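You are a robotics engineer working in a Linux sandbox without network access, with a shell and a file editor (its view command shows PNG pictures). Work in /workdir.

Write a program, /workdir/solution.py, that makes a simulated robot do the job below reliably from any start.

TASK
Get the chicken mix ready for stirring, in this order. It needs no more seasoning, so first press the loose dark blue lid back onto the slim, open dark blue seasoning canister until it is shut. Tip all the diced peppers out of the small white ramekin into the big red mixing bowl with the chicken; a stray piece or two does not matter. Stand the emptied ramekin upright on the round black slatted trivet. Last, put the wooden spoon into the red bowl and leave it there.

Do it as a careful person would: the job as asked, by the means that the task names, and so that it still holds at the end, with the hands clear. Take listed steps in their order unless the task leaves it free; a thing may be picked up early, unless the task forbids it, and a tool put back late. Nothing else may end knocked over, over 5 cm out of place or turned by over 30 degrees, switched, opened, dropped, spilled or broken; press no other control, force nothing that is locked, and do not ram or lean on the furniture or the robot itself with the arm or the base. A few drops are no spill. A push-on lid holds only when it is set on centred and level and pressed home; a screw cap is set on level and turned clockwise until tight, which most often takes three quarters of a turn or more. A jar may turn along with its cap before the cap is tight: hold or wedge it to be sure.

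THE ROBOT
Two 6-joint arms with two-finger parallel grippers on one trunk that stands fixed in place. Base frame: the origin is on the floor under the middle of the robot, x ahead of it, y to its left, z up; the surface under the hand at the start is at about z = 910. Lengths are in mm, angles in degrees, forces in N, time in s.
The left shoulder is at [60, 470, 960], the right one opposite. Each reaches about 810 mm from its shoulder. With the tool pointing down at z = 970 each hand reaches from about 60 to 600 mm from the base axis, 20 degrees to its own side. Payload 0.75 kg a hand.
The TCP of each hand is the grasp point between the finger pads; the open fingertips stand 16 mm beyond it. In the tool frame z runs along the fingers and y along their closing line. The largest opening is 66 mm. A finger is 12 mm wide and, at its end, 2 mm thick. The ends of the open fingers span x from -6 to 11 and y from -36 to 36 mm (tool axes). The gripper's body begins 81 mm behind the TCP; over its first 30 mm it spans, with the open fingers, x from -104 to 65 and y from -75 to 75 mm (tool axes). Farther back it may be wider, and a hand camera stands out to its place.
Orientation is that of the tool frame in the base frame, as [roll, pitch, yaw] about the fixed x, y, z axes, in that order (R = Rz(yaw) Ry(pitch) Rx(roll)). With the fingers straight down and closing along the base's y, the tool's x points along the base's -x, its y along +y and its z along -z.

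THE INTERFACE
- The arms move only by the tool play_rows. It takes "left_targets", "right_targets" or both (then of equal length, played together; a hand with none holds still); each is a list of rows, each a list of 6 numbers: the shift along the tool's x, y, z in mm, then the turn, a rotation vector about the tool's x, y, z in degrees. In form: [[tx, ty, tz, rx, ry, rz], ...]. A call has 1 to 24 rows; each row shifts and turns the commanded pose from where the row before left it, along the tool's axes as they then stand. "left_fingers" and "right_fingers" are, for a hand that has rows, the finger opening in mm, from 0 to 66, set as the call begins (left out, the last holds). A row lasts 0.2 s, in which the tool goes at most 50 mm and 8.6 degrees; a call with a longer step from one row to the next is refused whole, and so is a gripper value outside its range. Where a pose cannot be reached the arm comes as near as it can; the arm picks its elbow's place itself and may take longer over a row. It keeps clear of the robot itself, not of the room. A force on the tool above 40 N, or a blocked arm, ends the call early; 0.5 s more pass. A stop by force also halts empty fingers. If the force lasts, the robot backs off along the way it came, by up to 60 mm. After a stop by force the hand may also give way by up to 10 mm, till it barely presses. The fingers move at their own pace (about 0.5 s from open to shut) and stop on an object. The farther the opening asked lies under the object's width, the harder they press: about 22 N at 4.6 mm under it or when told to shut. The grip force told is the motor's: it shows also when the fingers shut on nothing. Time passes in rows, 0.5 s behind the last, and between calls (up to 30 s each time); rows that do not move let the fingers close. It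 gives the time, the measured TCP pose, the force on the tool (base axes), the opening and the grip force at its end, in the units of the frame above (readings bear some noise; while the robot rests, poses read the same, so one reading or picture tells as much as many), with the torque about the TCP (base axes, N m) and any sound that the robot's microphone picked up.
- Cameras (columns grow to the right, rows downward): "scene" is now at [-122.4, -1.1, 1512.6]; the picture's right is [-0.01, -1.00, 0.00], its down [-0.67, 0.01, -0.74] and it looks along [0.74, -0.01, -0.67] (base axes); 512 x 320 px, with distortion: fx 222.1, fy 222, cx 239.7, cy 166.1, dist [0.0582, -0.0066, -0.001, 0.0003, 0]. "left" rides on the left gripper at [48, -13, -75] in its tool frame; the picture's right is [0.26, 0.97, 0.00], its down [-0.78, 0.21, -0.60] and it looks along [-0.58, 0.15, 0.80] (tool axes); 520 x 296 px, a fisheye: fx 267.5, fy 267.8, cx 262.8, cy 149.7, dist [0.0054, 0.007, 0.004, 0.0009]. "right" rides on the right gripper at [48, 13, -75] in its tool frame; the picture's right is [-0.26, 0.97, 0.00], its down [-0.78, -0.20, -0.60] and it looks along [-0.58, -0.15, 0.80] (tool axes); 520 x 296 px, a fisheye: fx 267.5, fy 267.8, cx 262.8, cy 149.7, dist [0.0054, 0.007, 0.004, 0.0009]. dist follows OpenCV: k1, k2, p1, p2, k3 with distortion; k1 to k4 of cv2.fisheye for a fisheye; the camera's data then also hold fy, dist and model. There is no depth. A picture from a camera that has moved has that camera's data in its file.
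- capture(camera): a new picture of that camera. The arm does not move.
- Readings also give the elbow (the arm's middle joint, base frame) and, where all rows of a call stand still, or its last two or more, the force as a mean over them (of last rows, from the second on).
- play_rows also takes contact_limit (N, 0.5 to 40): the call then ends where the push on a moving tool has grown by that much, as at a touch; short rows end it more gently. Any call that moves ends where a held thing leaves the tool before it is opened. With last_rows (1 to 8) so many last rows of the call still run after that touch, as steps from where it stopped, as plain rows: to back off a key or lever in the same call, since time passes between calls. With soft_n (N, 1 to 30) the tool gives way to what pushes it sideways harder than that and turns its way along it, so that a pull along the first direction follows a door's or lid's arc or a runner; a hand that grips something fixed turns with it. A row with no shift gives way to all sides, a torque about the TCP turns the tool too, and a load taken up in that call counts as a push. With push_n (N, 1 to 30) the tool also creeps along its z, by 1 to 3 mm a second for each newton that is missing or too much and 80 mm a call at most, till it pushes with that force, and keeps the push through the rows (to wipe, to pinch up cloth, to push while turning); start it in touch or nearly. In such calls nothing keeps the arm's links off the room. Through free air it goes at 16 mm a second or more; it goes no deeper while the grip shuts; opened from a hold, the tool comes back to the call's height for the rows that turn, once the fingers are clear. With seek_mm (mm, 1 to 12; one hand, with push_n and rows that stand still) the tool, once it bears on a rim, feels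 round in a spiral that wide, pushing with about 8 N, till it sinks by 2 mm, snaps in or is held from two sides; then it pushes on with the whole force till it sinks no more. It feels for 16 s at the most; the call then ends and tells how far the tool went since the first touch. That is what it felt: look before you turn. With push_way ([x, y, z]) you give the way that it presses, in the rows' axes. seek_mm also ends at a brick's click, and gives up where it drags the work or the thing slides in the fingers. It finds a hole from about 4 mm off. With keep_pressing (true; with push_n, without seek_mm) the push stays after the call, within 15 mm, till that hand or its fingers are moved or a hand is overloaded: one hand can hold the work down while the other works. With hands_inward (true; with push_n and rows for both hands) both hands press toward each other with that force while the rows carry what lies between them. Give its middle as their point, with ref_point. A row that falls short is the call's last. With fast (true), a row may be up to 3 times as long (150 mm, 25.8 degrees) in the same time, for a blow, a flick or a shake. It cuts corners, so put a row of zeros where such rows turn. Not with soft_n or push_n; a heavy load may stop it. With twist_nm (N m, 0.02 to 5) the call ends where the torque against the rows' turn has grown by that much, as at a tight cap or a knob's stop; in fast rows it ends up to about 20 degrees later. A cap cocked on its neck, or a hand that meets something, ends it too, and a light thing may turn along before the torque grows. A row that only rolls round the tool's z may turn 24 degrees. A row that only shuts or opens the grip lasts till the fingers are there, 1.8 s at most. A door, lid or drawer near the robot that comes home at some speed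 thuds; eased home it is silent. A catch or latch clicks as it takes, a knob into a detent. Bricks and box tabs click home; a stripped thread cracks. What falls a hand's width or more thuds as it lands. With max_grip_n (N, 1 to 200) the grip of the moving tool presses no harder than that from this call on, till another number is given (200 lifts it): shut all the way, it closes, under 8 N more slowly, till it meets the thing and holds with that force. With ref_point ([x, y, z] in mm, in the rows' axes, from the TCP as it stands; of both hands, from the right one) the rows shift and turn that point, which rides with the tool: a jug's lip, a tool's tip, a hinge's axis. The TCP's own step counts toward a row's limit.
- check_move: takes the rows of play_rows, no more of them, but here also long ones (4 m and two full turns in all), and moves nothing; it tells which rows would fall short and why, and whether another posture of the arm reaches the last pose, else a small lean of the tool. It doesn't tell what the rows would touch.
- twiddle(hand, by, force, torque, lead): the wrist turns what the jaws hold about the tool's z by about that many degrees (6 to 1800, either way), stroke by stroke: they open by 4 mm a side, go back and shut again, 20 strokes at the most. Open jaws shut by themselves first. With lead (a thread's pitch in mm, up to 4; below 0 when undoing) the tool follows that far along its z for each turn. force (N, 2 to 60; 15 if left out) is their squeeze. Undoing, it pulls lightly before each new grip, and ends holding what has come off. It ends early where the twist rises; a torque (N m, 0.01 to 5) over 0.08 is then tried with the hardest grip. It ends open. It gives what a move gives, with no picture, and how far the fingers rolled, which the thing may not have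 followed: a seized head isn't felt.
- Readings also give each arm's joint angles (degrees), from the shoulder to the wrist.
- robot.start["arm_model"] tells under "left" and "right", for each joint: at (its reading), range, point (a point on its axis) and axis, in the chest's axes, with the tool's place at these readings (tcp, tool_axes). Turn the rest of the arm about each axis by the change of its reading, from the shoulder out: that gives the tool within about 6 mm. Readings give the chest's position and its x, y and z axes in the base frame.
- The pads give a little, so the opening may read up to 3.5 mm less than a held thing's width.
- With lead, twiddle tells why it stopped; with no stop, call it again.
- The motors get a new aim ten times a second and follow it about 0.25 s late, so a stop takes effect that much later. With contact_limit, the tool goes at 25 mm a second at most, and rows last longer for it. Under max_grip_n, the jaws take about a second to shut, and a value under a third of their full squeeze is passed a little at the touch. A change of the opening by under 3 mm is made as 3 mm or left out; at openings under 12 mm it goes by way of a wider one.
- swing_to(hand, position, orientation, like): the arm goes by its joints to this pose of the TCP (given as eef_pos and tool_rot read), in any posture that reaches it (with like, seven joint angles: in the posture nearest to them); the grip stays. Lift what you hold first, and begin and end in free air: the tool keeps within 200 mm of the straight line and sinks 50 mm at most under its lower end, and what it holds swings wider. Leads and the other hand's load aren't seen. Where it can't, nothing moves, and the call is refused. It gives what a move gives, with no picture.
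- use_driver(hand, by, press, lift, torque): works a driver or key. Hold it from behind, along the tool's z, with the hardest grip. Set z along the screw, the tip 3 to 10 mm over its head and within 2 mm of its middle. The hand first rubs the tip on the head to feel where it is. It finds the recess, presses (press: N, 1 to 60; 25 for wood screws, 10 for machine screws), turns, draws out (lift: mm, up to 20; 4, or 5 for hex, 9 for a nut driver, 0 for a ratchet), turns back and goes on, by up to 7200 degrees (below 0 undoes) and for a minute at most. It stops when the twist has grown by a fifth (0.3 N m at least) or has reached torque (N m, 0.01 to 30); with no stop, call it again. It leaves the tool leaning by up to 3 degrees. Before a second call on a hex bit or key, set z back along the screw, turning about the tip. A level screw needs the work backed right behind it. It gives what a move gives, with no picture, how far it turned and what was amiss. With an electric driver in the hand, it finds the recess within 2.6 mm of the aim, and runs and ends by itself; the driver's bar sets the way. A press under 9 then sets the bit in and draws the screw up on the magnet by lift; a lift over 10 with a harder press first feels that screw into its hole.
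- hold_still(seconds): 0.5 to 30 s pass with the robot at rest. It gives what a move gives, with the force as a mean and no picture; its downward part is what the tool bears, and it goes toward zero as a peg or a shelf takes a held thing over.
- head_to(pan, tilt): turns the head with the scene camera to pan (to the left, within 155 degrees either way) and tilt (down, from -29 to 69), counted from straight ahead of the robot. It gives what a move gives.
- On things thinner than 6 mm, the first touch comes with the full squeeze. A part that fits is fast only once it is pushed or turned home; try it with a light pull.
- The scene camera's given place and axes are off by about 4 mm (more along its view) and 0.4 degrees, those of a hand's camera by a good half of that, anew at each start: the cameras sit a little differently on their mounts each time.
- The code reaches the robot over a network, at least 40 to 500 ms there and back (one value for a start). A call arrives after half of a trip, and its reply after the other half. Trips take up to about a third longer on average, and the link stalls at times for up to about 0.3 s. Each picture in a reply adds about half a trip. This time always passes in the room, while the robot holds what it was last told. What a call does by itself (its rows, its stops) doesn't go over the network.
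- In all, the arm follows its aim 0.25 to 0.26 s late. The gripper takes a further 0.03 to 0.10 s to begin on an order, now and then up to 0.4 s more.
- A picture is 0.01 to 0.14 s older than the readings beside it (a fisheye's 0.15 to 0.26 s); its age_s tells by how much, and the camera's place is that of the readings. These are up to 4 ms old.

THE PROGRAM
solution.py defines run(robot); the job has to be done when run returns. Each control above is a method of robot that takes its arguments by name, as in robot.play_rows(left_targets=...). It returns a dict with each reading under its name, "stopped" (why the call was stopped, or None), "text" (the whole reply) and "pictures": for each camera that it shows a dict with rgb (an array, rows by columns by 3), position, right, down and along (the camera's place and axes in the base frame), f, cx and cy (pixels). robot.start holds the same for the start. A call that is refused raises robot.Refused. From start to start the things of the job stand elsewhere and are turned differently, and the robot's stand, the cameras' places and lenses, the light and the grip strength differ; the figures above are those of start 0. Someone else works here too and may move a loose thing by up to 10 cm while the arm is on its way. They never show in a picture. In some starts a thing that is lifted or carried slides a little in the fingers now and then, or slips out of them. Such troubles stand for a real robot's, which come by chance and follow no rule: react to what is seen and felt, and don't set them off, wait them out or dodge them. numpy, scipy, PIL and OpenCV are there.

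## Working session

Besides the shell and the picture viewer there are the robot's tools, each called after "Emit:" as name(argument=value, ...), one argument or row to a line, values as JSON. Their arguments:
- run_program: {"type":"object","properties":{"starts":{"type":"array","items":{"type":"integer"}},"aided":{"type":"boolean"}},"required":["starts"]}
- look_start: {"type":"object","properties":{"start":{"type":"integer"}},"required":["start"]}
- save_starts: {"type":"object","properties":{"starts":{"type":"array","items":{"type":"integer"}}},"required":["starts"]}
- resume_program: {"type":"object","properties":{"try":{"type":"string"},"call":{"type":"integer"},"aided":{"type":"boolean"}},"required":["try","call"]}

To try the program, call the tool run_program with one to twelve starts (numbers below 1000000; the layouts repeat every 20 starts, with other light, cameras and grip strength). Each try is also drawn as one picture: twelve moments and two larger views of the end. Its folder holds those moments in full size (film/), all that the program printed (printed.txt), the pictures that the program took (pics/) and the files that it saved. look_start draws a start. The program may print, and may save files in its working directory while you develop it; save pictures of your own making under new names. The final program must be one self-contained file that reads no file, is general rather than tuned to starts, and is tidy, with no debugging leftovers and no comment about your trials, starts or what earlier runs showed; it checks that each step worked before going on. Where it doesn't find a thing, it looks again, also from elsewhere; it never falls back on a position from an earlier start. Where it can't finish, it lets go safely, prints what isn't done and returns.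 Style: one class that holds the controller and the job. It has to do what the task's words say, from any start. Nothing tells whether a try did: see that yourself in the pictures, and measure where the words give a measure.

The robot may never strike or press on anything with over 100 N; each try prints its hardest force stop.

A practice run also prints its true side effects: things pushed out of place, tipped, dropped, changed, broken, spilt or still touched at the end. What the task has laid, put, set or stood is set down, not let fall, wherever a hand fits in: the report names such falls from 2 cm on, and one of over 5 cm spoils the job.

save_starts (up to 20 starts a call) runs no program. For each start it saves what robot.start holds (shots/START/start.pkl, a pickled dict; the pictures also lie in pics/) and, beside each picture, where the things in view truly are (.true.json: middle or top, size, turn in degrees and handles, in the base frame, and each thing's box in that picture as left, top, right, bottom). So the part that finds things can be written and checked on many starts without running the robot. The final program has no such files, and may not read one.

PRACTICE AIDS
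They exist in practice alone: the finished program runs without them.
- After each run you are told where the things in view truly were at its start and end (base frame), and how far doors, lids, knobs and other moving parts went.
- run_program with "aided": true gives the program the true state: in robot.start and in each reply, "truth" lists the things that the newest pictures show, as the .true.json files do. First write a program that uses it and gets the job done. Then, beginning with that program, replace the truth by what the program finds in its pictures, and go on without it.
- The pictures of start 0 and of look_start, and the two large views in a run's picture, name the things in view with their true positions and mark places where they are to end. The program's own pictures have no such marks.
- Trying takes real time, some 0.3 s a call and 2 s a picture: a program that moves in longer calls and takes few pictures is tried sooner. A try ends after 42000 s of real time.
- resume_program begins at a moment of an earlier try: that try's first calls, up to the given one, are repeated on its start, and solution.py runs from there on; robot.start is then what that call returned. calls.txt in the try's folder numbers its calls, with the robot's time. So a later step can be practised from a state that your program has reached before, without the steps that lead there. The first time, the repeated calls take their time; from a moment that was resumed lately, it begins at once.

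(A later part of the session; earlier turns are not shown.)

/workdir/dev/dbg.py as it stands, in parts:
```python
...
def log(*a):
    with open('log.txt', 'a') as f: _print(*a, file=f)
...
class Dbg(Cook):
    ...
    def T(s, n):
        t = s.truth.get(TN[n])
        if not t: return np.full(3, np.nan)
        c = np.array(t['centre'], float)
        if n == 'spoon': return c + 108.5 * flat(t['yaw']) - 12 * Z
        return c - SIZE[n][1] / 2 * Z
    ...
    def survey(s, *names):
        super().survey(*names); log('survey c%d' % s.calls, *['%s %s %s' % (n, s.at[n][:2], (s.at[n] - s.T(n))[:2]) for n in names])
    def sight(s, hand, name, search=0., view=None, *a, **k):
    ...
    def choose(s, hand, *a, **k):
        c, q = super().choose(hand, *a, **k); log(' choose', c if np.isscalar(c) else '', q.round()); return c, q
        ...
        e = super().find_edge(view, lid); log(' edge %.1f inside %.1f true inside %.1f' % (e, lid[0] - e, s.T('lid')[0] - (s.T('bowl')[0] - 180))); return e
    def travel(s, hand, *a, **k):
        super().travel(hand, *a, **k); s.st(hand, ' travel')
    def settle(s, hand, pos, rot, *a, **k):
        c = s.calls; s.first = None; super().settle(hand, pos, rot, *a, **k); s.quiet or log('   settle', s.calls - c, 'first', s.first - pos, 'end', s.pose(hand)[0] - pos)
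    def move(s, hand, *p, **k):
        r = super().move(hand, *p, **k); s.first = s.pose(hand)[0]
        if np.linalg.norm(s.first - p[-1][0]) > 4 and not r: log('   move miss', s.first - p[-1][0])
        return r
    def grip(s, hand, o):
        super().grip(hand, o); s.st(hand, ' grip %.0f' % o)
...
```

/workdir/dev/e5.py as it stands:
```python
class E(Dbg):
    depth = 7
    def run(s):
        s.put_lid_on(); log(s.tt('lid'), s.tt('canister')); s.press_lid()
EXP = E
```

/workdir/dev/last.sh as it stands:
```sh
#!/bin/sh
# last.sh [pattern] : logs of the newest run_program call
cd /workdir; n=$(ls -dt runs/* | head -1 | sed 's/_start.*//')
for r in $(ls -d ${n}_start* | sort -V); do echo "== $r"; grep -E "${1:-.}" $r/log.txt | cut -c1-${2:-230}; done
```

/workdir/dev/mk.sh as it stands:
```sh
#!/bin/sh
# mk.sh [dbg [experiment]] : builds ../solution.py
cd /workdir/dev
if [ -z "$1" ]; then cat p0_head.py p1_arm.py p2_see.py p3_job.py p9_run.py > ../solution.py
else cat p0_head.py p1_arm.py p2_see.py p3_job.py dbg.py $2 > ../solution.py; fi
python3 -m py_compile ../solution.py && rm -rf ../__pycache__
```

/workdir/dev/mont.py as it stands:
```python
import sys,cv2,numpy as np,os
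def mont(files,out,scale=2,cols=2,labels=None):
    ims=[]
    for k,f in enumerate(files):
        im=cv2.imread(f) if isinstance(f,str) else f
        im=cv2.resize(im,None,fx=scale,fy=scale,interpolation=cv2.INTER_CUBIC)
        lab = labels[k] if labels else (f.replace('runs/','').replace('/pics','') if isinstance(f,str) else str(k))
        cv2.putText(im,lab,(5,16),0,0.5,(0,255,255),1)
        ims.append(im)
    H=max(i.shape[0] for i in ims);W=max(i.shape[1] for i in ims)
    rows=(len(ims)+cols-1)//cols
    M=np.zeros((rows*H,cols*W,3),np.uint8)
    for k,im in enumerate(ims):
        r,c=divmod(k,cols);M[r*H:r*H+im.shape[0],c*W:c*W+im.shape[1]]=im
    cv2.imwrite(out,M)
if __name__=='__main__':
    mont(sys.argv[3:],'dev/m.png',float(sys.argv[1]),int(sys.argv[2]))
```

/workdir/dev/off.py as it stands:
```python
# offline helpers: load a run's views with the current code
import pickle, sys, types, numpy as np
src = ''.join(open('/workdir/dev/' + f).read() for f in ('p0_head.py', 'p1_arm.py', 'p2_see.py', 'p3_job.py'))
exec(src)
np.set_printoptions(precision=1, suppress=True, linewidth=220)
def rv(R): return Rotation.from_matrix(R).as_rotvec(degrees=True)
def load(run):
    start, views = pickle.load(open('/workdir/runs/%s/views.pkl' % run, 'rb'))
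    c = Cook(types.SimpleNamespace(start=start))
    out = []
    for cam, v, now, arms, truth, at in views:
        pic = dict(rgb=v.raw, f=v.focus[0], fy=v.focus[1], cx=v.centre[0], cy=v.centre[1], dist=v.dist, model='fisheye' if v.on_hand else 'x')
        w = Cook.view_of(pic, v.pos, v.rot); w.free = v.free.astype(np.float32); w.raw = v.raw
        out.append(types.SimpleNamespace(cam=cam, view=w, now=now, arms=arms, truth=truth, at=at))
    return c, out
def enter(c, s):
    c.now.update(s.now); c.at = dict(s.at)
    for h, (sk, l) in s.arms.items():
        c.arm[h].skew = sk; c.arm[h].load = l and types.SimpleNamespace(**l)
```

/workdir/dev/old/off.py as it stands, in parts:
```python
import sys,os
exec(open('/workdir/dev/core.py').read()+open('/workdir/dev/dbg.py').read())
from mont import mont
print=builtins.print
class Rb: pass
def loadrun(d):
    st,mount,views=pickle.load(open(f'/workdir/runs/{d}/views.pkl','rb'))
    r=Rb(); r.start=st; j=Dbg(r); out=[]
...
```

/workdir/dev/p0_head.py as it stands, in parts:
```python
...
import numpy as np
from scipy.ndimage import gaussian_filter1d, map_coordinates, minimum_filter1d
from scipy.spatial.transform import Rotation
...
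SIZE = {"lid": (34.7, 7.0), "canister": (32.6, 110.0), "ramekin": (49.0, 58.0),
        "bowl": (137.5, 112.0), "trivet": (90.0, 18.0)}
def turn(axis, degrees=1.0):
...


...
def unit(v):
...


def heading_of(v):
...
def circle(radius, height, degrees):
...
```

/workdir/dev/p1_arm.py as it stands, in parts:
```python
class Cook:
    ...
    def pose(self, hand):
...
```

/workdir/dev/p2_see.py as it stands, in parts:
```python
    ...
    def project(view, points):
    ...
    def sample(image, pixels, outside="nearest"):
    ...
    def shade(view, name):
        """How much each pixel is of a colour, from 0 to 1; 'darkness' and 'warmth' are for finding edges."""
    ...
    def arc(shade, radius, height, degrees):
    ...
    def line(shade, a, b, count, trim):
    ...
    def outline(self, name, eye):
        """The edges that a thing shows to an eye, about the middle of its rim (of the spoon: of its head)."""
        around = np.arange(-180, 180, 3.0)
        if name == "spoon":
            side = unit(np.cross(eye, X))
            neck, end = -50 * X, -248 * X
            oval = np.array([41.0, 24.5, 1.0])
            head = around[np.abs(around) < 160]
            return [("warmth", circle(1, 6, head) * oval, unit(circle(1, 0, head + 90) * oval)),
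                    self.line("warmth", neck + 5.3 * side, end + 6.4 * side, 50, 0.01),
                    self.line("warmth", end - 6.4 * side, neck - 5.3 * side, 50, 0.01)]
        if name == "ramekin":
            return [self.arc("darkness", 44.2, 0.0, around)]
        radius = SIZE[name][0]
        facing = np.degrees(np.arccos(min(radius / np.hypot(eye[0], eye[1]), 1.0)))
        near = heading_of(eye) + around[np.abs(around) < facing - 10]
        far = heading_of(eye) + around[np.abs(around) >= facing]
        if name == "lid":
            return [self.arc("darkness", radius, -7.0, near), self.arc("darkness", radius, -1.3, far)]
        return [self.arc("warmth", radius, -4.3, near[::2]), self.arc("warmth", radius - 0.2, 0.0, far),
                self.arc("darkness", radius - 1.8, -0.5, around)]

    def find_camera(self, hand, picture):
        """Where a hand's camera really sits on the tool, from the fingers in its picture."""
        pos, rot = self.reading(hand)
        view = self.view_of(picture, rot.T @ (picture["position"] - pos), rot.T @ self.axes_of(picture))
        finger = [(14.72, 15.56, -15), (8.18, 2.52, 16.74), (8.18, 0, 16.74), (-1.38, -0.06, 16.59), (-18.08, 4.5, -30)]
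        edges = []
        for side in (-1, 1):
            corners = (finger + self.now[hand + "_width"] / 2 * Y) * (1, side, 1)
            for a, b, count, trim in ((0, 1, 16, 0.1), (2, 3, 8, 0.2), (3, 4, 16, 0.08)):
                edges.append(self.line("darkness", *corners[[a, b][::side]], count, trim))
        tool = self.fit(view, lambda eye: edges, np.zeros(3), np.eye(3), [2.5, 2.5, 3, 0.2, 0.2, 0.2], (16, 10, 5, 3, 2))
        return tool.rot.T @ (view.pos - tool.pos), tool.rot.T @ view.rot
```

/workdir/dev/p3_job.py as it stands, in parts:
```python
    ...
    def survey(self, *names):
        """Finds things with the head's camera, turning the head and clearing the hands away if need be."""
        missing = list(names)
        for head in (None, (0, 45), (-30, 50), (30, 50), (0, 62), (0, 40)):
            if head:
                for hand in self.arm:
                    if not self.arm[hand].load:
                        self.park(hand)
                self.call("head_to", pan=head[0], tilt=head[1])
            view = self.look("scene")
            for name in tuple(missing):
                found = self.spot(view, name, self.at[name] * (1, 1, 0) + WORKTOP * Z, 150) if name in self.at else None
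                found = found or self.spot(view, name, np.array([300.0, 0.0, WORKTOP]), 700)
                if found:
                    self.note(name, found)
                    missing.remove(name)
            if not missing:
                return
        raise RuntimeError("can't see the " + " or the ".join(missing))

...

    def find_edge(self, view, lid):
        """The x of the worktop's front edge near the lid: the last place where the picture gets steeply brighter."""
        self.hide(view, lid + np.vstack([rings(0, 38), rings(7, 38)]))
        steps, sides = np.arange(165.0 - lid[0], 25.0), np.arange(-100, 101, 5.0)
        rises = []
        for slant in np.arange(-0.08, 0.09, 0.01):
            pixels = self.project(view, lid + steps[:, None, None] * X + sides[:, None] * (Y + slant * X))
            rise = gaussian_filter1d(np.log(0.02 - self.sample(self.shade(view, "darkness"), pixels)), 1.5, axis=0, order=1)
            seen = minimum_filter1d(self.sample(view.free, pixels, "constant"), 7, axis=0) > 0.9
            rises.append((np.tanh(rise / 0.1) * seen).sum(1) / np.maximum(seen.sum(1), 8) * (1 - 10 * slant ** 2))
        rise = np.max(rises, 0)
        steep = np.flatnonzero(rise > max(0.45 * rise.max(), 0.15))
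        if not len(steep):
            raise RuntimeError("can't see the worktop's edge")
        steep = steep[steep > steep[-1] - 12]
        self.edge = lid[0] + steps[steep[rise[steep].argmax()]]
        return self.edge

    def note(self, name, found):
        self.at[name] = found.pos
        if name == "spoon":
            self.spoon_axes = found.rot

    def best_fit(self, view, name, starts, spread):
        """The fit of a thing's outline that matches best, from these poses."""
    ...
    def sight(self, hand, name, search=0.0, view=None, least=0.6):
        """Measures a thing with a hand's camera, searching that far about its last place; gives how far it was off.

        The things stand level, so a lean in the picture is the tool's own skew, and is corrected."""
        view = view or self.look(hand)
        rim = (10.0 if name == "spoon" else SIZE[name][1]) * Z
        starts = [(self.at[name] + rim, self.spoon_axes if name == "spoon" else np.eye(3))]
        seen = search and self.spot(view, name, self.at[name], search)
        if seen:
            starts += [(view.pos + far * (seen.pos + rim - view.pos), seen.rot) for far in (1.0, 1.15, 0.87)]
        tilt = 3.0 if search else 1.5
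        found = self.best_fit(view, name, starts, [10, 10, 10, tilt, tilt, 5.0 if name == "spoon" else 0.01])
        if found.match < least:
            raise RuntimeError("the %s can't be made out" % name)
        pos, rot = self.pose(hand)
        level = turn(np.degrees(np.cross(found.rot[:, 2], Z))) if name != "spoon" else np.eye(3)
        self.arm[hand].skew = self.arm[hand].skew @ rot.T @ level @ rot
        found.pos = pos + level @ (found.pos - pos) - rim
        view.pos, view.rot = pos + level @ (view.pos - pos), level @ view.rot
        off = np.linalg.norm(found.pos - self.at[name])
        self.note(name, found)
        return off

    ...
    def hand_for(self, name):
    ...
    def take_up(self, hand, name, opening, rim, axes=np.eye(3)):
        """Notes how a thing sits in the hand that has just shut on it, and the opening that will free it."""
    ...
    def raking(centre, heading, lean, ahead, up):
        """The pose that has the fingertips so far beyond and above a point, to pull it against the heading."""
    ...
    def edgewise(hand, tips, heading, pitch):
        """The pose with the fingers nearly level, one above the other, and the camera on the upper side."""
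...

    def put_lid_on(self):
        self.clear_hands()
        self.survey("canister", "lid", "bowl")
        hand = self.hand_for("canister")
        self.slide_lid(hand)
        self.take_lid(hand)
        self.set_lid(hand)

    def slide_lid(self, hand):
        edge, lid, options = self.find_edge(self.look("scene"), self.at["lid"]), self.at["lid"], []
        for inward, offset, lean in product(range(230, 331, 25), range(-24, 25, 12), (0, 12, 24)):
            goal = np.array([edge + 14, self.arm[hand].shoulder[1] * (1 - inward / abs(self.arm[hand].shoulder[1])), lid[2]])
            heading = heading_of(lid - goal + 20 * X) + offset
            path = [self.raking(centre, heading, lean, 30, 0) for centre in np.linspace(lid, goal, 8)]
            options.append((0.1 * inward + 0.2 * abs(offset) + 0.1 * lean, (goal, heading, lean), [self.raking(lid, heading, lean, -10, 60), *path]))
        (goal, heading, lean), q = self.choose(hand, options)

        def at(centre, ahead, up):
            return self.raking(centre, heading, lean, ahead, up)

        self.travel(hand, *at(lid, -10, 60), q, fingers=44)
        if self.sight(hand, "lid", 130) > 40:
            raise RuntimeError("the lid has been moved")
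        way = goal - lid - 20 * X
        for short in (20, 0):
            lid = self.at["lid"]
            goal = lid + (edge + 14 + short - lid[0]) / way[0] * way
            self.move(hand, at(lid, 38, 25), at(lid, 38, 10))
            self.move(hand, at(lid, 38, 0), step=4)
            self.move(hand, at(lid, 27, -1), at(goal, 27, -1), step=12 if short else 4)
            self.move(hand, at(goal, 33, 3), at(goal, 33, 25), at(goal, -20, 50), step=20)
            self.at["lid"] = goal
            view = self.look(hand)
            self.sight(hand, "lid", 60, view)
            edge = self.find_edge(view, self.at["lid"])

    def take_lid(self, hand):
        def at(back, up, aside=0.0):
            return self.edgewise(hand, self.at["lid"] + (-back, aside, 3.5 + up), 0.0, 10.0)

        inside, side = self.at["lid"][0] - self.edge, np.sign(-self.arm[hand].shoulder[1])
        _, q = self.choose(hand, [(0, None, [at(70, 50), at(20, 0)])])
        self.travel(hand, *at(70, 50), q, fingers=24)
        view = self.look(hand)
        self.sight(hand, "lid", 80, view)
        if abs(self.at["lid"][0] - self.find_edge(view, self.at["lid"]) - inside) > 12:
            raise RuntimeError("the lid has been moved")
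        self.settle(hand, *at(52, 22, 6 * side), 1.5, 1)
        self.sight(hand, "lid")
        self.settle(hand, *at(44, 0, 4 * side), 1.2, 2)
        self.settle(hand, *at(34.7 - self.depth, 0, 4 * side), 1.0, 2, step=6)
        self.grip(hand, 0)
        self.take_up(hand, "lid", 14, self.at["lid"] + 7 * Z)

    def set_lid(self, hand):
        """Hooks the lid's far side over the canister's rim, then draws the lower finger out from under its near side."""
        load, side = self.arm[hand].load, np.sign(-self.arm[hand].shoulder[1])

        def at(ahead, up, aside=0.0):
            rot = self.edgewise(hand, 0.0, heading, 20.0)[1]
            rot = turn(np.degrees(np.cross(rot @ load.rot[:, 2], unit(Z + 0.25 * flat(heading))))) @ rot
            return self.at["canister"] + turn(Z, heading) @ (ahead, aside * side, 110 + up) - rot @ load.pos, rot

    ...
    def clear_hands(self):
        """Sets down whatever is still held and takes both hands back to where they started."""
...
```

```bash
cd /workdir/dev; python3 - <<'E'
s=open('p3_job.py').read()
s=s.replace('''            if not missing:
                return
''','''            if not missing:
                return view
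''')
s=s.replace('''        view.pos, view.rot = pos + level @ (view.pos - pos), level @ view.rot
''','')
a=s.index("    def find_edge(self"); b=s.index("    def note(self")
s=s[:a]+s[b:]
a=s.index("    def put_lid_on(self"); b=s.index("    def set_lid(self")
s=s[:a]+'''    def put_lid_on(self):
        hand = None
        for _ in range(6):
            self.clear_hands()
            self.survey("canister", "bowl")
            hand, inside = self.hand_for("canister"), self.lid_inside()
            inward = abs(self.arm[hand].shoulder[1] - self.at["lid"][1])
            if 8 < inside < 21 and 210 < inward < 400:
                self.take_lid(hand, inside)
                return self.set_lid(hand)
            self.pull_lid(hand, inside, 15 if inside < 60 and 210 < inward < 400 else 38)
        raise RuntimeError("the lid won't come to the worktop's edge")

    def lid_inside(self):
        """How far the lid's middle lies behind the worktop's front edge, the last steep rise in brightness before it."""
        view = self.survey("lid")
        lid = self.at["lid"] = self.best_fit(view, "lid", [(self.at["lid"] + 7 * Z, np.eye(3))], [3, 3] + [0.01] * 4).pos - 7 * Z
        steps, sides = np.arange(170.0 - lid[0], 25.0), np.r_[-120:-44:5, 45:121:5]
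        light = -self.sample(self.shade(view, "darkness"), self.project(view, lid + steps[:, None, None] * X + sides[:, None] * Y))
        rise = gaussian_filter1d(np.median(np.log(light + 0.02), axis=1), 2.0, order=1)
        steep = np.flatnonzero(rise > 0.02)
        if not len(steep):
            raise RuntimeError("can't see the worktop's edge")
        steep = steep[steep > steep[-1] - 12]
        inside = -steps[steep[rise[steep].argmax()]]
        self.edge = lid[0] - inside
        return inside

    def pull_lid(self, hand, inside, wanted):
        """Pulls the lid with the open fingers until it is as far inside the edge as wanted, where the hand can get at it."""
        lid, shoulder, options = self.at["lid"], self.arm[hand].shoulder[1], []
        for inward, offset, lean in product((*range(240, 381, 35), abs(shoulder - lid[1])), range(-24, 25, 12), (0, 12, 24)):
            shift = np.array([wanted - inside, shoulder - np.sign(shoulder) * np.clip(inward, 220, 390) - lid[1], 0.0])
            heading = heading_of(-shift) + offset
            poses = [self.raking(lid + part * shift, heading, lean, 32, 0) for part in np.linspace(0, 1, 8)]
            cost = 0.05 * np.linalg.norm(shift) + 0.3 * abs(offset) + 0.1 * lean + 20 * (inward < 235)
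            options.append((cost, (shift, heading, lean), [self.raking(lid, heading, lean, -10, 60), *poses]))
        (shift, heading, lean), q = self.choose(hand, options)

        def at(part, ahead, up):
            return self.raking(self.at["lid"] + part * shift, heading, lean, ahead, up)

        self.travel(hand, *at(0, -10, 60), q, fingers=44)
        if self.sight(hand, "lid", 130) < 22:
            self.move(hand, at(0, 37, 25), at(0, 37, 10))
            self.move(hand, at(0, 37, 0), step=4)
            self.move(hand, at(0, 27, -1), at(1, 27, -1), step=4 + 0.04 * np.linalg.norm(shift))
            self.move(hand, at(1, 33, 3), at(1, 33, 25), step=10)
            self.at["lid"] = self.at["lid"] + shift

    def take_lid(self, hand, inside):
        side = -np.sign(self.arm[hand].shoulder[1])

        def at(back, up, aside):
            return self.edgewise(hand, self.at["lid"] + turn(Z, -12 * side) @ (-back, aside * side, 3.5 + up), -12 * side, 14.0)

        _, q = self.choose(hand, [(0, None, [at(70, 35, 15), at(20, 0, 0)])])
        self.travel(hand, *at(70, 35, 15), q, fingers=24)
        if abs(self.lid_inside() - inside) > 6:
            raise RuntimeError("the lid has been moved")
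        self.sight(hand, "lid", 80)
        self.settle(hand, *at(54, 20, 6), 1.5, 1)
        self.sight(hand, "lid", 30)
        self.settle(hand, *at(44, 0, 4), 1.2, 2)
        self.sight(hand, "lid")
        self.settle(hand, *at(34.4 - self.depth, 0, 4), 1.0, 2, step=6)
        self.grip(hand, 0)
        self.take_up(hand, "lid", 14, self.at["lid"] + 7 * Z)

'''+s[b:]
open('p3_job.py','w').write(s)
s=open('p0_head.py').read()
s=s.replace(", minimum_filter1d","")
open('p0_head.py','w').write(s)
s=open('dbg.py').read()
a=s.index("    def find_edge(s"); b=s.index("    def travel(s,")
s=s[:a]+"    def lid_inside(s):\n        i = super().lid_inside(); log(' inside %.1f true %.1f' % (i, s.T('lid')[0] - (s.T('bowl')[0] - 180)), s.at['lid'], 'score %.2f' % s.score, 'match %.2f' % s.fits[-1][0]); return i\n"+s[b:]
s=s.replace("super().survey(*names); log('survey c%d' % s.calls, *['%s %s %s' % (n, s.at[n][:2], (s.at[n] - s.T(n))[:2]) for n in names])","v = super().survey(*names); log('survey c%d' % s.calls, *['%s %s %s' % (n, s.at[n][:2], (s.at[n] - s.T(n))[:2]) for n in names]); return v")
open('dbg.py','w').write(s)
E
./mk.sh dbg e5.py
```

```text
(no output)
```

Emit:
run_program(
  starts=[0,1],
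  aided=true,
)

```text
start 0: the program ran to its end; ended at 56 s after 35 calls; force stops 0; side effects: none; picture: runs/038_start0/film.png
truly, at the start (base frame, mm): seasoning canister middle [400.0, -280.0, 965.0], turned -90.0 degrees; ramekin middle [360.0, 190.0, 939.0], turned -90.0 degrees; mixing bowl middle [400.0, -50.0, 966.0], turned -90.0 degrees; trivet middle [340.0, 360.0, 919.0], turned -90.0 degrees; wooden spoon middle [537.0, -345.0, 922.0], turned -89.0 degrees; canister lid middle [340.0, -380.0, 914.0], turned -90.0 degrees; spoon rest middle [537.0, -335.0, 917.0], turned -89.0 degrees; top worktop unit drawer middle [458.0, 370.0, 780.0], slid to 0.0 (shut 0.0, open 475.0)
truly, at the end (base frame, mm): seasoning canister middle [400.0, -280.0, 965.0], turned -90.0 degrees; ramekin middle [360.0, 190.0, 939.0], turned -90.0 degrees; mixing bowl middle [400.0, -50.0, 966.0], turned -90.0 degrees; trivet middle [340.0, 360.0, 919.0], turned -90.0 degrees; wooden spoon middle [537.0, -345.0, 922.0], turned -89.0 degrees; canister lid middle [229.0, -225.0, 914.0], turned -84.0 degrees; spoon rest middle [537.0, -335.0, 917.0], turned -89.0 degrees; top worktop unit drawer middle [458.0, 370.0, 780.0], slid to 0.0 (shut 0.0, open 475.0)
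truly, parts that move: top worktop unit drawer slides from 0 (shut) to 475 (open) mm: 0 at the start, 0 to 0 on the way, 0 at the end; right pan cupboard door turns from 0 (shut) to 108 (open) degrees: 0 at the start, 0 to 0 on the way, 0 at the end; left pan cupboard door turns from 0 (shut) to 108 (open) degrees: 0 at the start, 0 to 0 on the way, 0 at the end

start 1: the program ran to its end; ended at 50 s after 29 calls; force stops 0; side effects: none; picture: runs/038_start1/film.png
truly, at the start (base frame, mm): seasoning canister middle [400.0, -280.0, 965.0], turned -90.0 degrees; ramekin middle [360.0, 190.0, 939.0], turned -90.0 degrees; mixing bowl middle [400.0, -50.0, 966.0], turned -90.0 degrees; trivet middle [340.0, 360.0, 919.0], turned -90.0 degrees; wooden spoon middle [537.0, -345.0, 922.0], turned -89.0 degrees; canister lid middle [340.0, -380.0, 914.0], turned -90.0 degrees; spoon rest middle [537.0, -335.0, 917.0], turned -89.0 degrees; top worktop unit drawer middle [458.0, 370.0, 780.0], slid to 0.0 (shut 0.0, open 475.0); chip bowl middle [580.0, -750.0, 953.0], turned -90.0 degrees
truly, at the end (base frame, mm): seasoning canister middle [400.0, -280.0, 965.0], turned -90.0 degrees; ramekin middle [360.0, 190.0, 939.0], turned -90.0 degrees; mixing bowl middle [400.0, -50.0, 966.0], turned -90.0 degrees; trivet middle [340.0, 360.0, 919.0], turned -90.0 degrees; wooden spoon middle [537.0, -345.0, 922.0], turned -89.0 degrees; canister lid middle [227.0, -228.0, 914.0], turned -84.0 degrees; spoon rest middle [537.0, -335.0, 917.0], turned -89.0 degrees; top worktop unit drawer middle [458.0, 370.0, 780.0], slid to 0.0 (shut 0.0, open 475.0)
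truly, parts that move: top worktop unit drawer slides from 0 (shut) to 475 (open) mm: 0 at the start, 0 to 0 on the way, 0 at the end; right pan cupboard door turns from 0 (shut) to 108 (open) degrees: 0 at the start, 0 to 0 on the way, 0 at the end; left pan cupboard door turns from 0 (shut) to 108 (open) degrees: 0 at the start, 0 to 0 on the way, 0 at the end
```

```bash
cd /workdir; dev/last.sh . 200 | grep -v "^survey\|choose\|travel\|^   [ a-ln-z]\|^  File"
```

```text
== runs/038_start0
 inside 121.6 true 120.0 [ 335.6 -386.   910. ] score 0.93 match 1.00
 sight v2 lid [ 339.3 -377.   909.5] err [-0.7  3.  -1. ] skew [ 0.7 -1.3 -0. ] score 1.00 match 0.98/2
 inside 40.0 true 39.0 [ 254.  -229.8  910. ] score 0.89 match 1.00
 sight v5 lid [ 252.9 -222.8  908.5] err [-6.1  1.2 -2. ] skew [ 1.9  0.5 -0.5] score 0.99 match 1.00/2
 inside 9.7 true 9.0 [ 223.7 -230.6  910. ] score 0.73 match 1.00
 inside 10.0 true 9.0 [ 224. -231.  910.] score 0.77 match 1.00
 sight v10 lid [ 224. -231.  910.] err [-5.  -6.  -0.5] skew [ 1.9  0.5 -0.5] score 0.00 match 0.00/2
k (most recent call last):
RuntimeError: the lid can't be made out
END t=55 calls 35 lid [229.0, -225.0, 914.0] tilt 0 yaw -84.0 canister [400.0, -280.0, 965.0] tilt 0 yaw -90.0 ramekin [360.0, 190.0, 939.0] tilt 0 yaw -90.0 bowl [400.0, -50.0, 966.0] tilt 0 yaw -90.
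== runs/038_start1
 inside 121.8 true 120.0 [ 347.8 -379.5  910. ] score 0.87 match 1.00
 sight v2 lid [ 337.2 -375.6  909.5] err [-2.8  4.4 -1. ] skew [-0.4 -4.6  0. ] score 1.00 match 0.99/3
   move miss [ 4.1 -4.6  2. ]
 inside 42.0 true 40.0 [ 265.  -227.9  910. ] score 0.77 match 1.00
 sight v5 lid [ 250.8 -229.3  907.1] err [-9.2 -0.3 -3.4] skew [ 2.9 -2.4 -1.3] score 0.94 match 1.00/1
 inside 7.7 true 7.0 [ 231.7 -227.2  910. ] score 0.63 match 0.97
 sight v8 lid [ 231.7 -227.2  910. ] err [ 4.7  0.8 -0.5] skew [ 2.9 -2.4 -1.3] score 0.00 match 0.15/2
ion.py", line 1101, in run
RuntimeError: the lid can't be made out
END t=49 calls 29 lid [227.0, -228.0, 914.0] tilt 0 yaw -84.0 canister [400.0, -280.0, 965.0] tilt 0 yaw -90.0 ramekin [360.0, 190.0, 939.0] tilt 0 yaw -90.0 bowl [400.0, -50.0, 966.0] tilt 0 yaw -90.
```

```bash
cd /workdir; dev/last.sh 'travel|choose' 300; python3 dev/mont.py 0.45 2 runs/038_start0/d05*.jpg runs/038_start0/d10*.jpg runs/038_start1/d08*.jpg runs/038_start1/film/11*
```

```text
== runs/038_start0
 choose  [ 17. -11. 116.   0.  75. 103.]
 travel      c4 t=6 pos [ 336.7 -384.1  989.2] lead [-0.9  1.7 -1.4] F [2.1 0.2 7.3] w 44.0 g 0.0 q [ 17 -12 116   0  75 103]
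 travel      c12 t=21 pos [ 299.8 -468.5 1158.2] lead [-3.7 -1.3  9.3] F [ -0.5  -0.3 -10.7] w 65.9 g 0.0 q [  0 -19  90   1 110   0]
 choose  [ 65. -19. 127. -22.  59.  62.]
 travel      c16 t=26 pos [ 242.5 -231.7  991.1] lead [ 1.2  0.8 -1.5] F [1.9 0.8 7.6] w 44.0 g 0.0 q [ 64 -19 126 -20  60  60]
 travel      c24 t=40 pos [ 301.1 -470.  1157.2] lead [-4.9  0.3 10.3] F [ 0.6  1.8 -9.2] w 65.9 g 0.0 q [ -2 -19  91   2 109   0]
 choose  [ 109.   16.  125.  -57.   98. -123.]
 travel      c28 t=46 pos [ 139.5 -199.2  953.2] lead [ 0.6 -1.7 -0.9] F [-1.2  4.4  5.7] w 24.5 g 0.1 q [ 110   17  124  -57   99 -122]
 travel      c32 t=53 pos [ 299.6 -470.  1158.7] lead [-2.   0.2  8.8] F [ 0.5  0.5 -7.8] w 65.9 g 0.1 q [ -2 -20  91   2 109   0]
== runs/038_start1
 choose  [ 18.  -9. 114.   0.  75. 103.]
 travel      c4 t=6 pos [ 348.5 -377.2  990.2] lead [-0.5  0.9 -2.4] F [0.6 0.6 6.4] w 44.1 g 0.0 q [ 18  -9 113   0  76 103]
 travel      c12 t=23 pos [ 301.  -469.5 1160.3] lead [-4.5 -0.6  7.7] F [ 1.   0.6 -8.1] w 65.9 g 0.1 q [  0 -16  88   0 114   0]
 choose  [ 63. -18. 126. -22.  58.  60.]
 travel      c16 t=29 pos [ 254.6 -229.2  988.2] lead [0.1 0.2 1.4] F [0.1 0.  7. ] w 44.1 g 0.1 q [ 60 -16 123 -17  61  55]
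 travel      c24 t=43 pos [ 300.7 -470.  1158. ] lead [ 1.  -0.1  4. ] F [-5.1  1.3 -6.8] w 65.9 g 0.0 q [ -3 -18  90   3 111   0]
 choose  [  54.  -10.  115.   -0.   75. -126.]
 travel      c28 t=49 pos [ 235.9 -229.3  989.1] lead [-1.4  2.8 -1.3] F [ 0.8 -0.3  6.3] w 44.1 g 0.0 q [  56   -9  114   -4   76 -122]
```

View /workdir/dev/m.png

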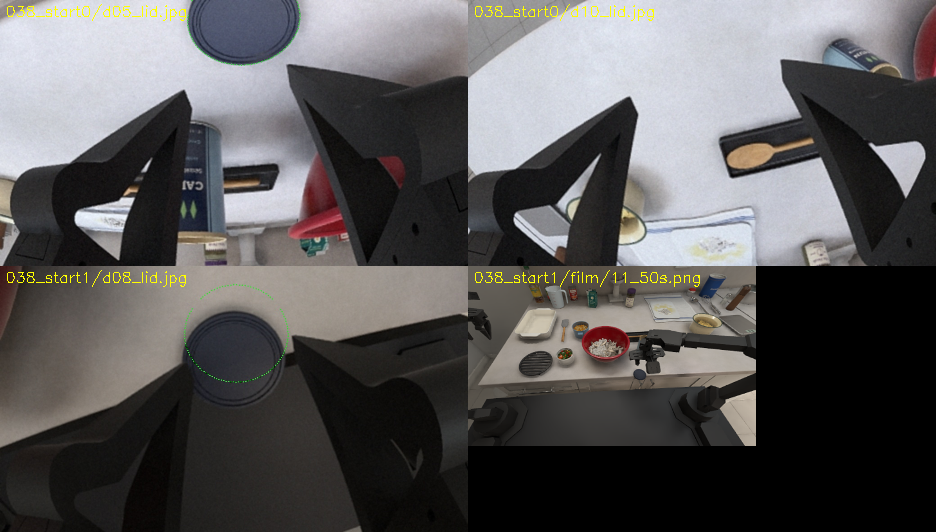

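```bash
cd /workdir/dev; python3 - <<'E'
s=open('p3_job.py').read()
s=s.replace('''        if abs(self.lid_inside() - inside) > 6:
            raise RuntimeError("the lid has been moved")
        self.sight(hand, "lid", 80)
''','''        self.sight(hand, "lid", 80)
        if self.at["lid"][0] > self.edge + 34:
            raise RuntimeError("the lid has been moved")
''')
s=s.replace("def take_lid(self, hand, inside)","def take_lid(self, hand)").replace("self.take_lid(hand, inside)","self.take_lid(hand)")
s=s.replace("if 8 < inside < 21 and","if inside < 22 and").replace("15 if inside < 60","17 if inside < 60").replace("        hand = None\n","")
s=s.replace("self.raking(lid, heading, lean, -10, 60)","self.raking(lid, heading, lean, -10 - lean, 60)").replace("*at(0, -10, 60)","*at(0, -10 - lean, 60)")
s=s.replace("at(0, 27, -1), at(1, 27, -1)","at(0, 29, -1), at(1, 29, -1)").replace("at(1, 33, 3), at(1, 33, 25)","at(1, 35, 3), at(1, 35, 25)").replace("at(0, 37,","at(0, 38,")
open('p3_job.py','w').write(s)
E
./mk.sh dbg e5.py
```

```text
(no output)
```

Emit:
run_program(
  starts=[0,1],
  aided=true,
)

```text
start 0: the program ran to its end; ended at 66 s after 46 calls; force stops 0; side effects: seasoning can/cap is still touched; picture: runs/039_start0/film.png
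truly, at the start (base frame, mm): seasoning canister middle [400.0, -280.0, 965.0], turned -90.0 degrees; ramekin middle [360.0, 190.0, 939.0], turned -90.0 degrees; mixing bowl middle [400.0, -50.0, 966.0], turned -90.0 degrees; trivet middle [340.0, 360.0, 919.0], turned -90.0 degrees; wooden spoon middle [537.0, -345.0, 922.0], turned -89.0 degrees; canister lid middle [340.0, -380.0, 914.0], turned -90.0 degrees; spoon rest middle [537.0, -335.0, 917.0], turned -89.0 degrees; top worktop unit drawer middle [458.0, 370.0, 780.0], slid to 0.0 (shut 0.0, open 475.0)
truly, at the end (base frame, mm): seasoning canister middle [400.0, -280.0, 965.0], turned -90.0 degrees; ramekin middle [360.0, 190.0, 939.0], turned -90.0 degrees; mixing bowl middle [400.0, -50.0, 966.0], turned -90.0 degrees; trivet middle [340.0, 360.0, 919.0], turned -90.0 degrees; wooden spoon middle [537.0, -345.0, 922.0], turned -89.0 degrees; canister lid middle [392.0, -266.0, 1046.0], turned -96.0 degrees; spoon rest middle [537.0, -335.0, 917.0], turned -89.0 degrees; top worktop unit drawer middle [458.0, 370.0, 780.0], slid to 0.0 (shut 0.0, open 475.0)
truly, parts that move: top worktop unit drawer slides from 0 (shut) to 475 (open) mm: 0 at the start, 0 to 0 on the way, 0 at the end; right pan cupboard door turns from 0 (shut) to 108 (open) degrees: 0 at the start, 0 to 0 on the way, 0 at the end; left pan cupboard door turns from 0 (shut) to 108 (open) degrees: 0 at the start, 0 to 0 on the way, 0 at the end

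start 1: the program ran to its end; ended at 51 s after 29 calls; force stops 0; side effects: none; picture: runs/039_start1/film.png
truly, at the start (base frame, mm): seasoning canister middle [400.0, -280.0, 965.0], turned -90.0 degrees; ramekin middle [360.0, 190.0, 939.0], turned -90.0 degrees; mixing bowl middle [400.0, -50.0, 966.0], turned -90.0 degrees; trivet middle [340.0, 360.0, 919.0], turned -90.0 degrees; wooden spoon middle [537.0, -345.0, 922.0], turned -89.0 degrees; canister lid middle [340.0, -380.0, 914.0], turned -90.0 degrees; spoon rest middle [537.0, -335.0, 917.0], turned -89.0 degrees; top worktop unit drawer middle [458.0, 370.0, 780.0], slid to 0.0 (shut 0.0, open 475.0); chip bowl middle [580.0, -750.0, 953.0], turned -90.0 degrees
truly, at the end (base frame, mm): seasoning canister middle [400.0, -280.0, 965.0], turned -90.0 degrees; ramekin middle [360.0, 190.0, 939.0], turned -90.0 degrees; mixing bowl middle [400.0, -50.0, 966.0], turned -90.0 degrees; trivet middle [340.0, 360.0, 919.0], turned -90.0 degrees; wooden spoon middle [537.0, -345.0, 922.0], turned -89.0 degrees; canister lid middle [232.0, -228.0, 914.0], turned -84.0 degrees; spoon rest middle [537.0, -335.0, 917.0], turned -89.0 degrees; top worktop unit drawer middle [458.0, 370.0, 780.0], slid to 0.0 (shut 0.0, open 475.0)
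truly, parts that move: top worktop unit drawer slides from 0 (shut) to 475 (open) mm: 0 at the start, 0 to 0 on the way, 0 at the end; right pan cupboard door turns from 0 (shut) to 108 (open) degrees: 0 at the start, 0 to 0 on the way, 0 at the end; left pan cupboard door turns from 0 (shut) to 108 (open) degrees: 0 at the start, 0 to 0 on the way, 0 at the end
```

```bash
cd /workdir; dev/last.sh . 200 | grep -v "^survey\|choose\|travel\|^   [ a-ln-z]\|^  File"
```

```text
== runs/039_start0
 inside 121.6 true 120.0 [ 335.6 -386.   910. ] score 0.93 match 1.00
 sight v2 lid [ 339.3 -376.7  909.3] err [-0.7  3.3 -1.2] skew [ 0.7 -1.1 -0. ] score 1.00 match 0.99/2
 inside 40.1 true 39.0 [ 254.1 -230.9  910. ] score 0.88 match 1.00
 sight v5 lid [ 254.4 -224.5  908. ] err [-4.6  0.5 -2.5] skew [ 1.9 -0.3 -0.5] score 0.98 match 1.00/1
 inside 15.4 true 14.0 [ 229.4 -232.7  910. ] score 0.77 match 1.00
 sight v8 lid [ 232.4 -233.9  902.8] err [-1.6 -6.9 -7.7] skew [-0.7 -0.1  0.2] score 0.75 match 1.00/2
 sight v9 lid [ 231.3 -233.8  903.3] err [-2.7 -6.8 -7.2] skew [-0.8 -0.2 -0. ] score 0.00 match 1.00/1
 sight v10 lid [ 231.1 -233.9  903.9] err [-2.9 -6.9 -6.6] skew [-0.7 -0.3 -0.2] score 0.00 match 0.95/1
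 grip 0      c39 t=58 pos [ 188.4 -225.1  911.5] lead [-0.6  0.2  5.1] F [-2.  10.9 -0.3] w 7.5 g 21.9 q [ 102   18  134  -63   88 -115]
 load v11 lid [ 0.   9.8 42.5] tilt [0.2 0.3] at [ 275.6 -234.8 1049.4] w 6.1 g 21.9 match 0.31/2 | true lid [277.0, -231.0, 1043.0] tilt 20 yaw -84.0 canister [400.0, -280.0, 965.0] tilt 0 yaw -90.0
   move miss [-1.4  2.  -5. ]
 load v12 lid [ 0.   9.8 42.5] tilt [13.2 -4. ] at [ 374.8 -264.4 1070.1] w 6.1 g 21.8 match 0.11/2 | true lid [374.0, -262.0, 1063.0] tilt 34 yaw -95.0 canister [400.0, -280.0, 965.0] tilt 0 yaw -90.
 sight v12 canister [ 394.7 -278.7  907. ] err [-5.3  1.3 -3. ] skew [-1.7  0.1  0.4] score 0.77 match 0.82/8
 load v13 lid [ 0.   9.8 42.5] tilt [13.3 -4.8] at [ 393.6 -268.6 1054.3] w 6.1 g 21.9 match 0.09/2 | true lid [392.0, -266.0, 1046.0] tilt 35 yaw -96.0 canister [400.0, -280.0, 965.0] tilt 0 yaw -90.
 sight v13 canister [ 394.7 -278.7  907. ] err [-5.3  1.3 -3. ] skew [-1.7  0.1  0.4] score 0.78 match 0.59/8
id_on(); log(s.tt('lid'), s.tt('canister')); s.press_lid()
RuntimeError: the canister can't be made out
END t=65 calls 46 lid [392.0, -266.0, 1046.0] tilt 35 yaw -96.0 canister [400.0, -280.0, 965.0] tilt 0 yaw -90.0 ramekin [360.0, 190.0, 939.0] tilt 0 yaw -90.0 bowl [400.0, -50.0, 966.0] tilt 0 yaw -9
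== runs/039_start1
 inside 121.8 true 120.0 [ 347.8 -379.5  910. ] score 0.87 match 1.00
 sight v2 lid [ 337.2 -375.6  909.5] err [-2.8  4.4 -1. ] skew [-0.4 -4.6  0. ] score 1.00 match 0.99/3
   move miss [ 4.2 -4.1  1.8]
 inside 42.3 true 40.0 [ 265.3 -229.2  910. ] score 0.77 match 1.00
 sight v5 lid [ 251.5 -230.9  907. ] err [-8.5 -0.9 -3.5] skew [ 2.7 -2.8 -1.2] score 0.96 match 1.00/3
 inside 12.6 true 12.0 [ 236.6 -227.2  910. ] score 0.63 match 1.00
 sight v8 lid [ 236.6 -227.2  910. ] err [ 4.6  0.8 -0.5] skew [ 2.7 -2.8 -1.2] score 0.00 match 0.17/2
Traceback (most recent call last):
RuntimeError: the lid can't be made out
END t=50 calls 29 lid [232.0, -228.0, 914.0] tilt 0 yaw -84.0 canister [400.0, -280.0, 965.0] tilt 0 yaw -90.0 ramekin [360.0, 190.0, 939.0] tilt 0 yaw -90.0 bowl [400.0, -50.0, 966.0] tilt 0 yaw -90.
```

```bash
cd /workdir/dev; python3 - <<'E'
s=open('p2_see.py').read()
a=s.index("        radius = SIZE[name][0]\n"); b=s.index("    def find_camera")
s=s[:a]+'''        radius = SIZE[name][0]
        facing = np.degrees(np.arccos(min(radius / np.hypot(eye[0], eye[1]), 1.0)))
        near = heading_of(eye) + around[np.abs(around) < facing - 10]
        far = heading_of(eye) + around[np.abs(around) >= facing]
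        if name == "canister":
            return [self.arc("warmth", radius, -4.3, near[::2]), self.arc("warmth", radius - 0.2, 0.0, far),
                    self.arc("darkness", radius - 1.8, -0.5, around)]
        # The lid's upper edge is rounded, and a held lid is seen nearly edge on.
        way = 1 if eye[2] > 0 else -1
        _, points, tangents = self.arc("darkness", radius - 1.5, -1.5, far if way > 0 else near)
        ends = circle(radius, 0.0, heading_of(eye) + np.array([facing, -facing]))
        return [("darkness", points + 1.5 * way * unit(np.cross(points - eye - 1.5 * Z * -1, tangents)) * self.SIGN, way * tangents),
                self.arc("darkness", radius, -7.0, near),
                self.line("darkness", ends[0] - 7 * Z, ends[0] - Z, 5, 0.2), self.line("darkness", ends[1] - Z, ends[1] - 7 * Z, 5, 0.2)][:4 if facing > 30 else 2]

    SIGN = 1

'''+s[b:]
open('p2_see.py','w').write(s)
E
cat > t_lid.py <<'E'
exec(open('off.py').read())
c,V=load('033_start0')
for eye in (np.array([100,0,50.]),np.array([120,0,-2.]),np.array([0,1,100.])):
    o=c.outline('lid',eye); p=o[0][1]; print(eye,[ (round(np.hypot(*x[:2]),1),round(x[2],1)) for x in p[::len(p)//4]])
E
python3 t_lid.py;  python3 mont.py 0.5 2 ../runs/039_start1/d08*.jpg ../runs/039_start0/d1[013]*.jpg
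```

```text
[100.   0.  50.] [(np.float64(33.7), np.float64(-0.1)), (np.float64(33.9), np.float64(-0.2)), (np.float64(34.7), np.float64(-1.4)), (np.float64(33.9), np.float64(-0.2)), (np.float64(33.7), np.float64(-0.1))]
[120.   0.  -2.] [(np.float64(33.3), np.float64(-0.0)), (np.float64(33.2), np.float64(-0.0)), (np.float64(33.2), np.float64(-0.0)), (np.float64(33.2), np.float64(-0.0)), (np.float64(33.3), np.float64(-0.0))]
[  0.   1. 100.] [(np.float64(34.6), np.float64(-1.0)), (np.float64(34.6), np.float64(-1.0)), (np.float64(34.6), np.float64(-1.0)), (np.float64(34.6), np.float64(-1.0))]
```

View /workdir/dev/m.png

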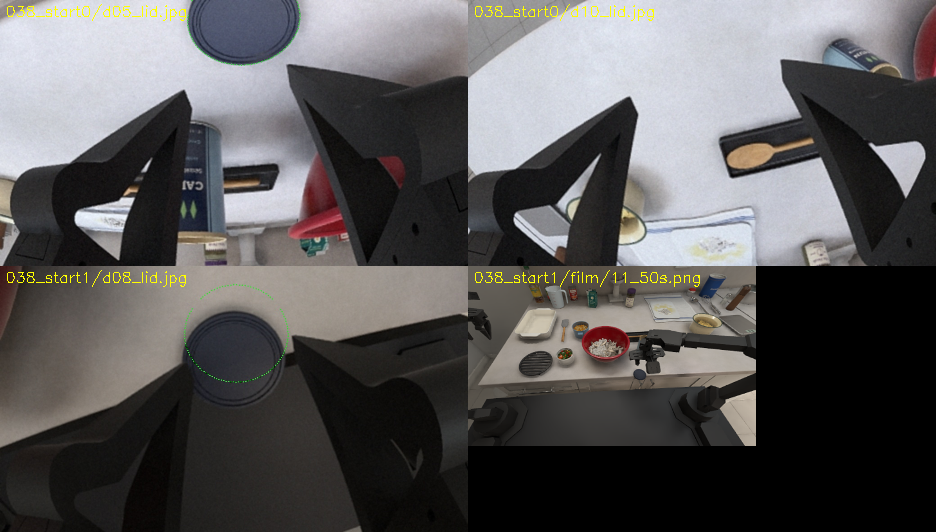

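```bash
cd /workdir; sed -i "s#'dev/m.png'#'/workdir/dev/m.png'#" dev/mont.py; python3 dev/mont.py 0.5 2 runs/039_start1/d08*.jpg runs/039_start0/d1[013]*.jpg; cd dev; python3 - <<'E'
s=open('p2_see.py').read()
a=s.index("        way = 1 if eye[2] > 0"); b=s.index("    def find_camera")
s=s[:a]+'''        _, points, tangents = self.arc("darkness", radius - 1.5, -1.5, far if eye[2] > 0 else near)
        tangents = tangents if eye[2] > 0 else -tangents
        left, right = circle(radius, 0.0, heading_of(eye) + np.array([-facing, facing]))
        sides = [self.line("darkness", right - 7 * Z, right - Z, 5, 0.2), self.line("darkness", left - Z, left - 7 * Z, 5, 0.2)]
        return [("darkness", points + 1.5 * unit(np.cross(points - eye, tangents)), tangents),
                self.arc("darkness", radius, -7.0, near)] + sides * int(facing > 50)

'''+s[b:]
open('p2_see.py','w').write(s)
E
cat > t_lid.py <<'E'
exec(open('off.py').read())
c,V=load('033_start0')
for eye in (np.array([100,0,50.]),np.array([120,0,-2.])):
    o=c.outline('lid',eye); p=o[0][1]; print(eye,p[::len(p)//3])
for run,ids in (('032_start0',(7,8,9)),('033_start0',(7,8,9,10,11,12)),('039_start0',(11,12,13))):
    c,V=load(run)
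    for i in ids:
        s=V[i]; enter(c,s); pos,rot=c.pose('right'); out=[]
        for tilt in (-6,0,6):
            ax=rot@turn(X,tilt)@np.array([[0,1,0],[0,0,1],[1,0,0.]])
            f=c.best_fit(s.view,'lid',[(pos+rot@(0,3.3,18.2)+ax[:,0]*26,ax)],[4,4,4,5,5,.01])
            out+=[rot.T@(f.pos-pos),(rot.T@f.rot[:,2])[[0,2]]*57.3,'%.2f |'%f.match]
        print(run,i,*out,s.now['right_width'])
E
python3 t_lid.py
```

```text
[100.   0.  50.] [[-33.7  -0.   -0.1]
 [-10.5 -32.5  -0.3]
 [ -8.8  33.   -0.4]
 [-33.7   1.8  -0.1]]
[120.   0.  -2.] [[ 15.1 -29.6  -0. ]
 [ 31.  -11.9  -0. ]
 [ 31.   11.9  -0. ]
 [ 15.1  29.6  -0. ]]
032_start0 7 [ 2.9  6.3 42.1] [-1. -4.] 0.91 | [ 2.9  6.3 42.1] [-1. -4.] 0.91 | [-1.5  4.  44.5] [-0.5 -0.1] 0.44 | 6.6
032_start0 8 [ 2.8  6.4 42.8] [-0.6 -4.1] 0.86 | [ 2.8  6.4 42.3] [-0.6 -4.1] 0.88 | [-0.9  3.5 45. ] [-1.7 -0.4] 0.45 | 6.6
032_start0 9 [ 2.8  6.  48.2] [-0.6 -4.6] 0.91 | [ 2.8  6.  48.1] [-0.6 -4.6] 0.91 | [-1.   2.7 44.1] [-3.   0.8] 0.46 | 6.6
033_start0 7 [ 1.6  3.8 43.8] [ 3.8 -0.3] 0.45 | [ 1.2  0.8 43.8] [-0.2  3.1] 0.90 | [ 1.2  0.8 43.6] [-0.3  3.1] 0.89 | 5.4
033_start0 8 [ 0.2  7.  44. ] [ 0.1 -9.2] 0.46 | [-0.   3.3 44.2] [-0.  0.] 0.00 | [ 0.   0.6 44.1] [-0.  6.] 0.00 | 5.4
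033_start0 9 [-1.5  7.4 43.9] [ 1.1 -5.4] 0.38 | [-0.   3.3 44.2] [-0.  0.] 0.00 | [ 0.   0.6 44.1] [-0.  6.] 0.00 | 5.6
033_start0 10 [ 1.4  0.8 41.7] [-0.1  3.6] 1.00 | [ 1.4  0.8 41.7] [-0.1  3.6] 1.00 | [ 1.4  0.8 41.7] [-0.1  3.6] 1.00 | 5.6
033_start0 11 [ 1.2  4.9 43.4] [  1.5 -11.8] 0.15 | [ 1.4  0.8 41.3] [-0.2  3.7] 0.78 | [ 1.2  0.4 43.6] [-0.7  6.1] 0.54 | 5.6
033_start0 12 [ 1.4  4.7 43.1] [  2.5 -13.7] 0.13 | [ 1.4  0.7 41.7] [-0.2  3.7] 0.75 | [ 1.2  0.4 43.5] [-0.6  6.1] 0.54 | 5.6
039_start0 11 [ 0.7  6.2 42.9] [-1.4 -5.6] 0.32 | [ 0.5  1.8 42.6] [0.3 2.7] 0.28 | [ 0.4 -0.4 44. ] [-0.5  6.9] 0.89 | 6.1
039_start0 12 [ 0.   4.9 44. ] [ 1.2 -5.6] 0.19 | [-0.3  2.6 44.1] [3.3 3.2] 0.30 | [-0.6  0.2 43.9] [0.6 6.4] 0.45 | 6.1
039_start0 13 [ 0.2  4.9 44. ] [ 1.  -6.1] 0.16 | [-0.4  1.1 44. ] [1.9 5.6] 0.51 | [-0.6 -0.5 43.8] [-0.2  7.2] 0.66 | 6.1
```

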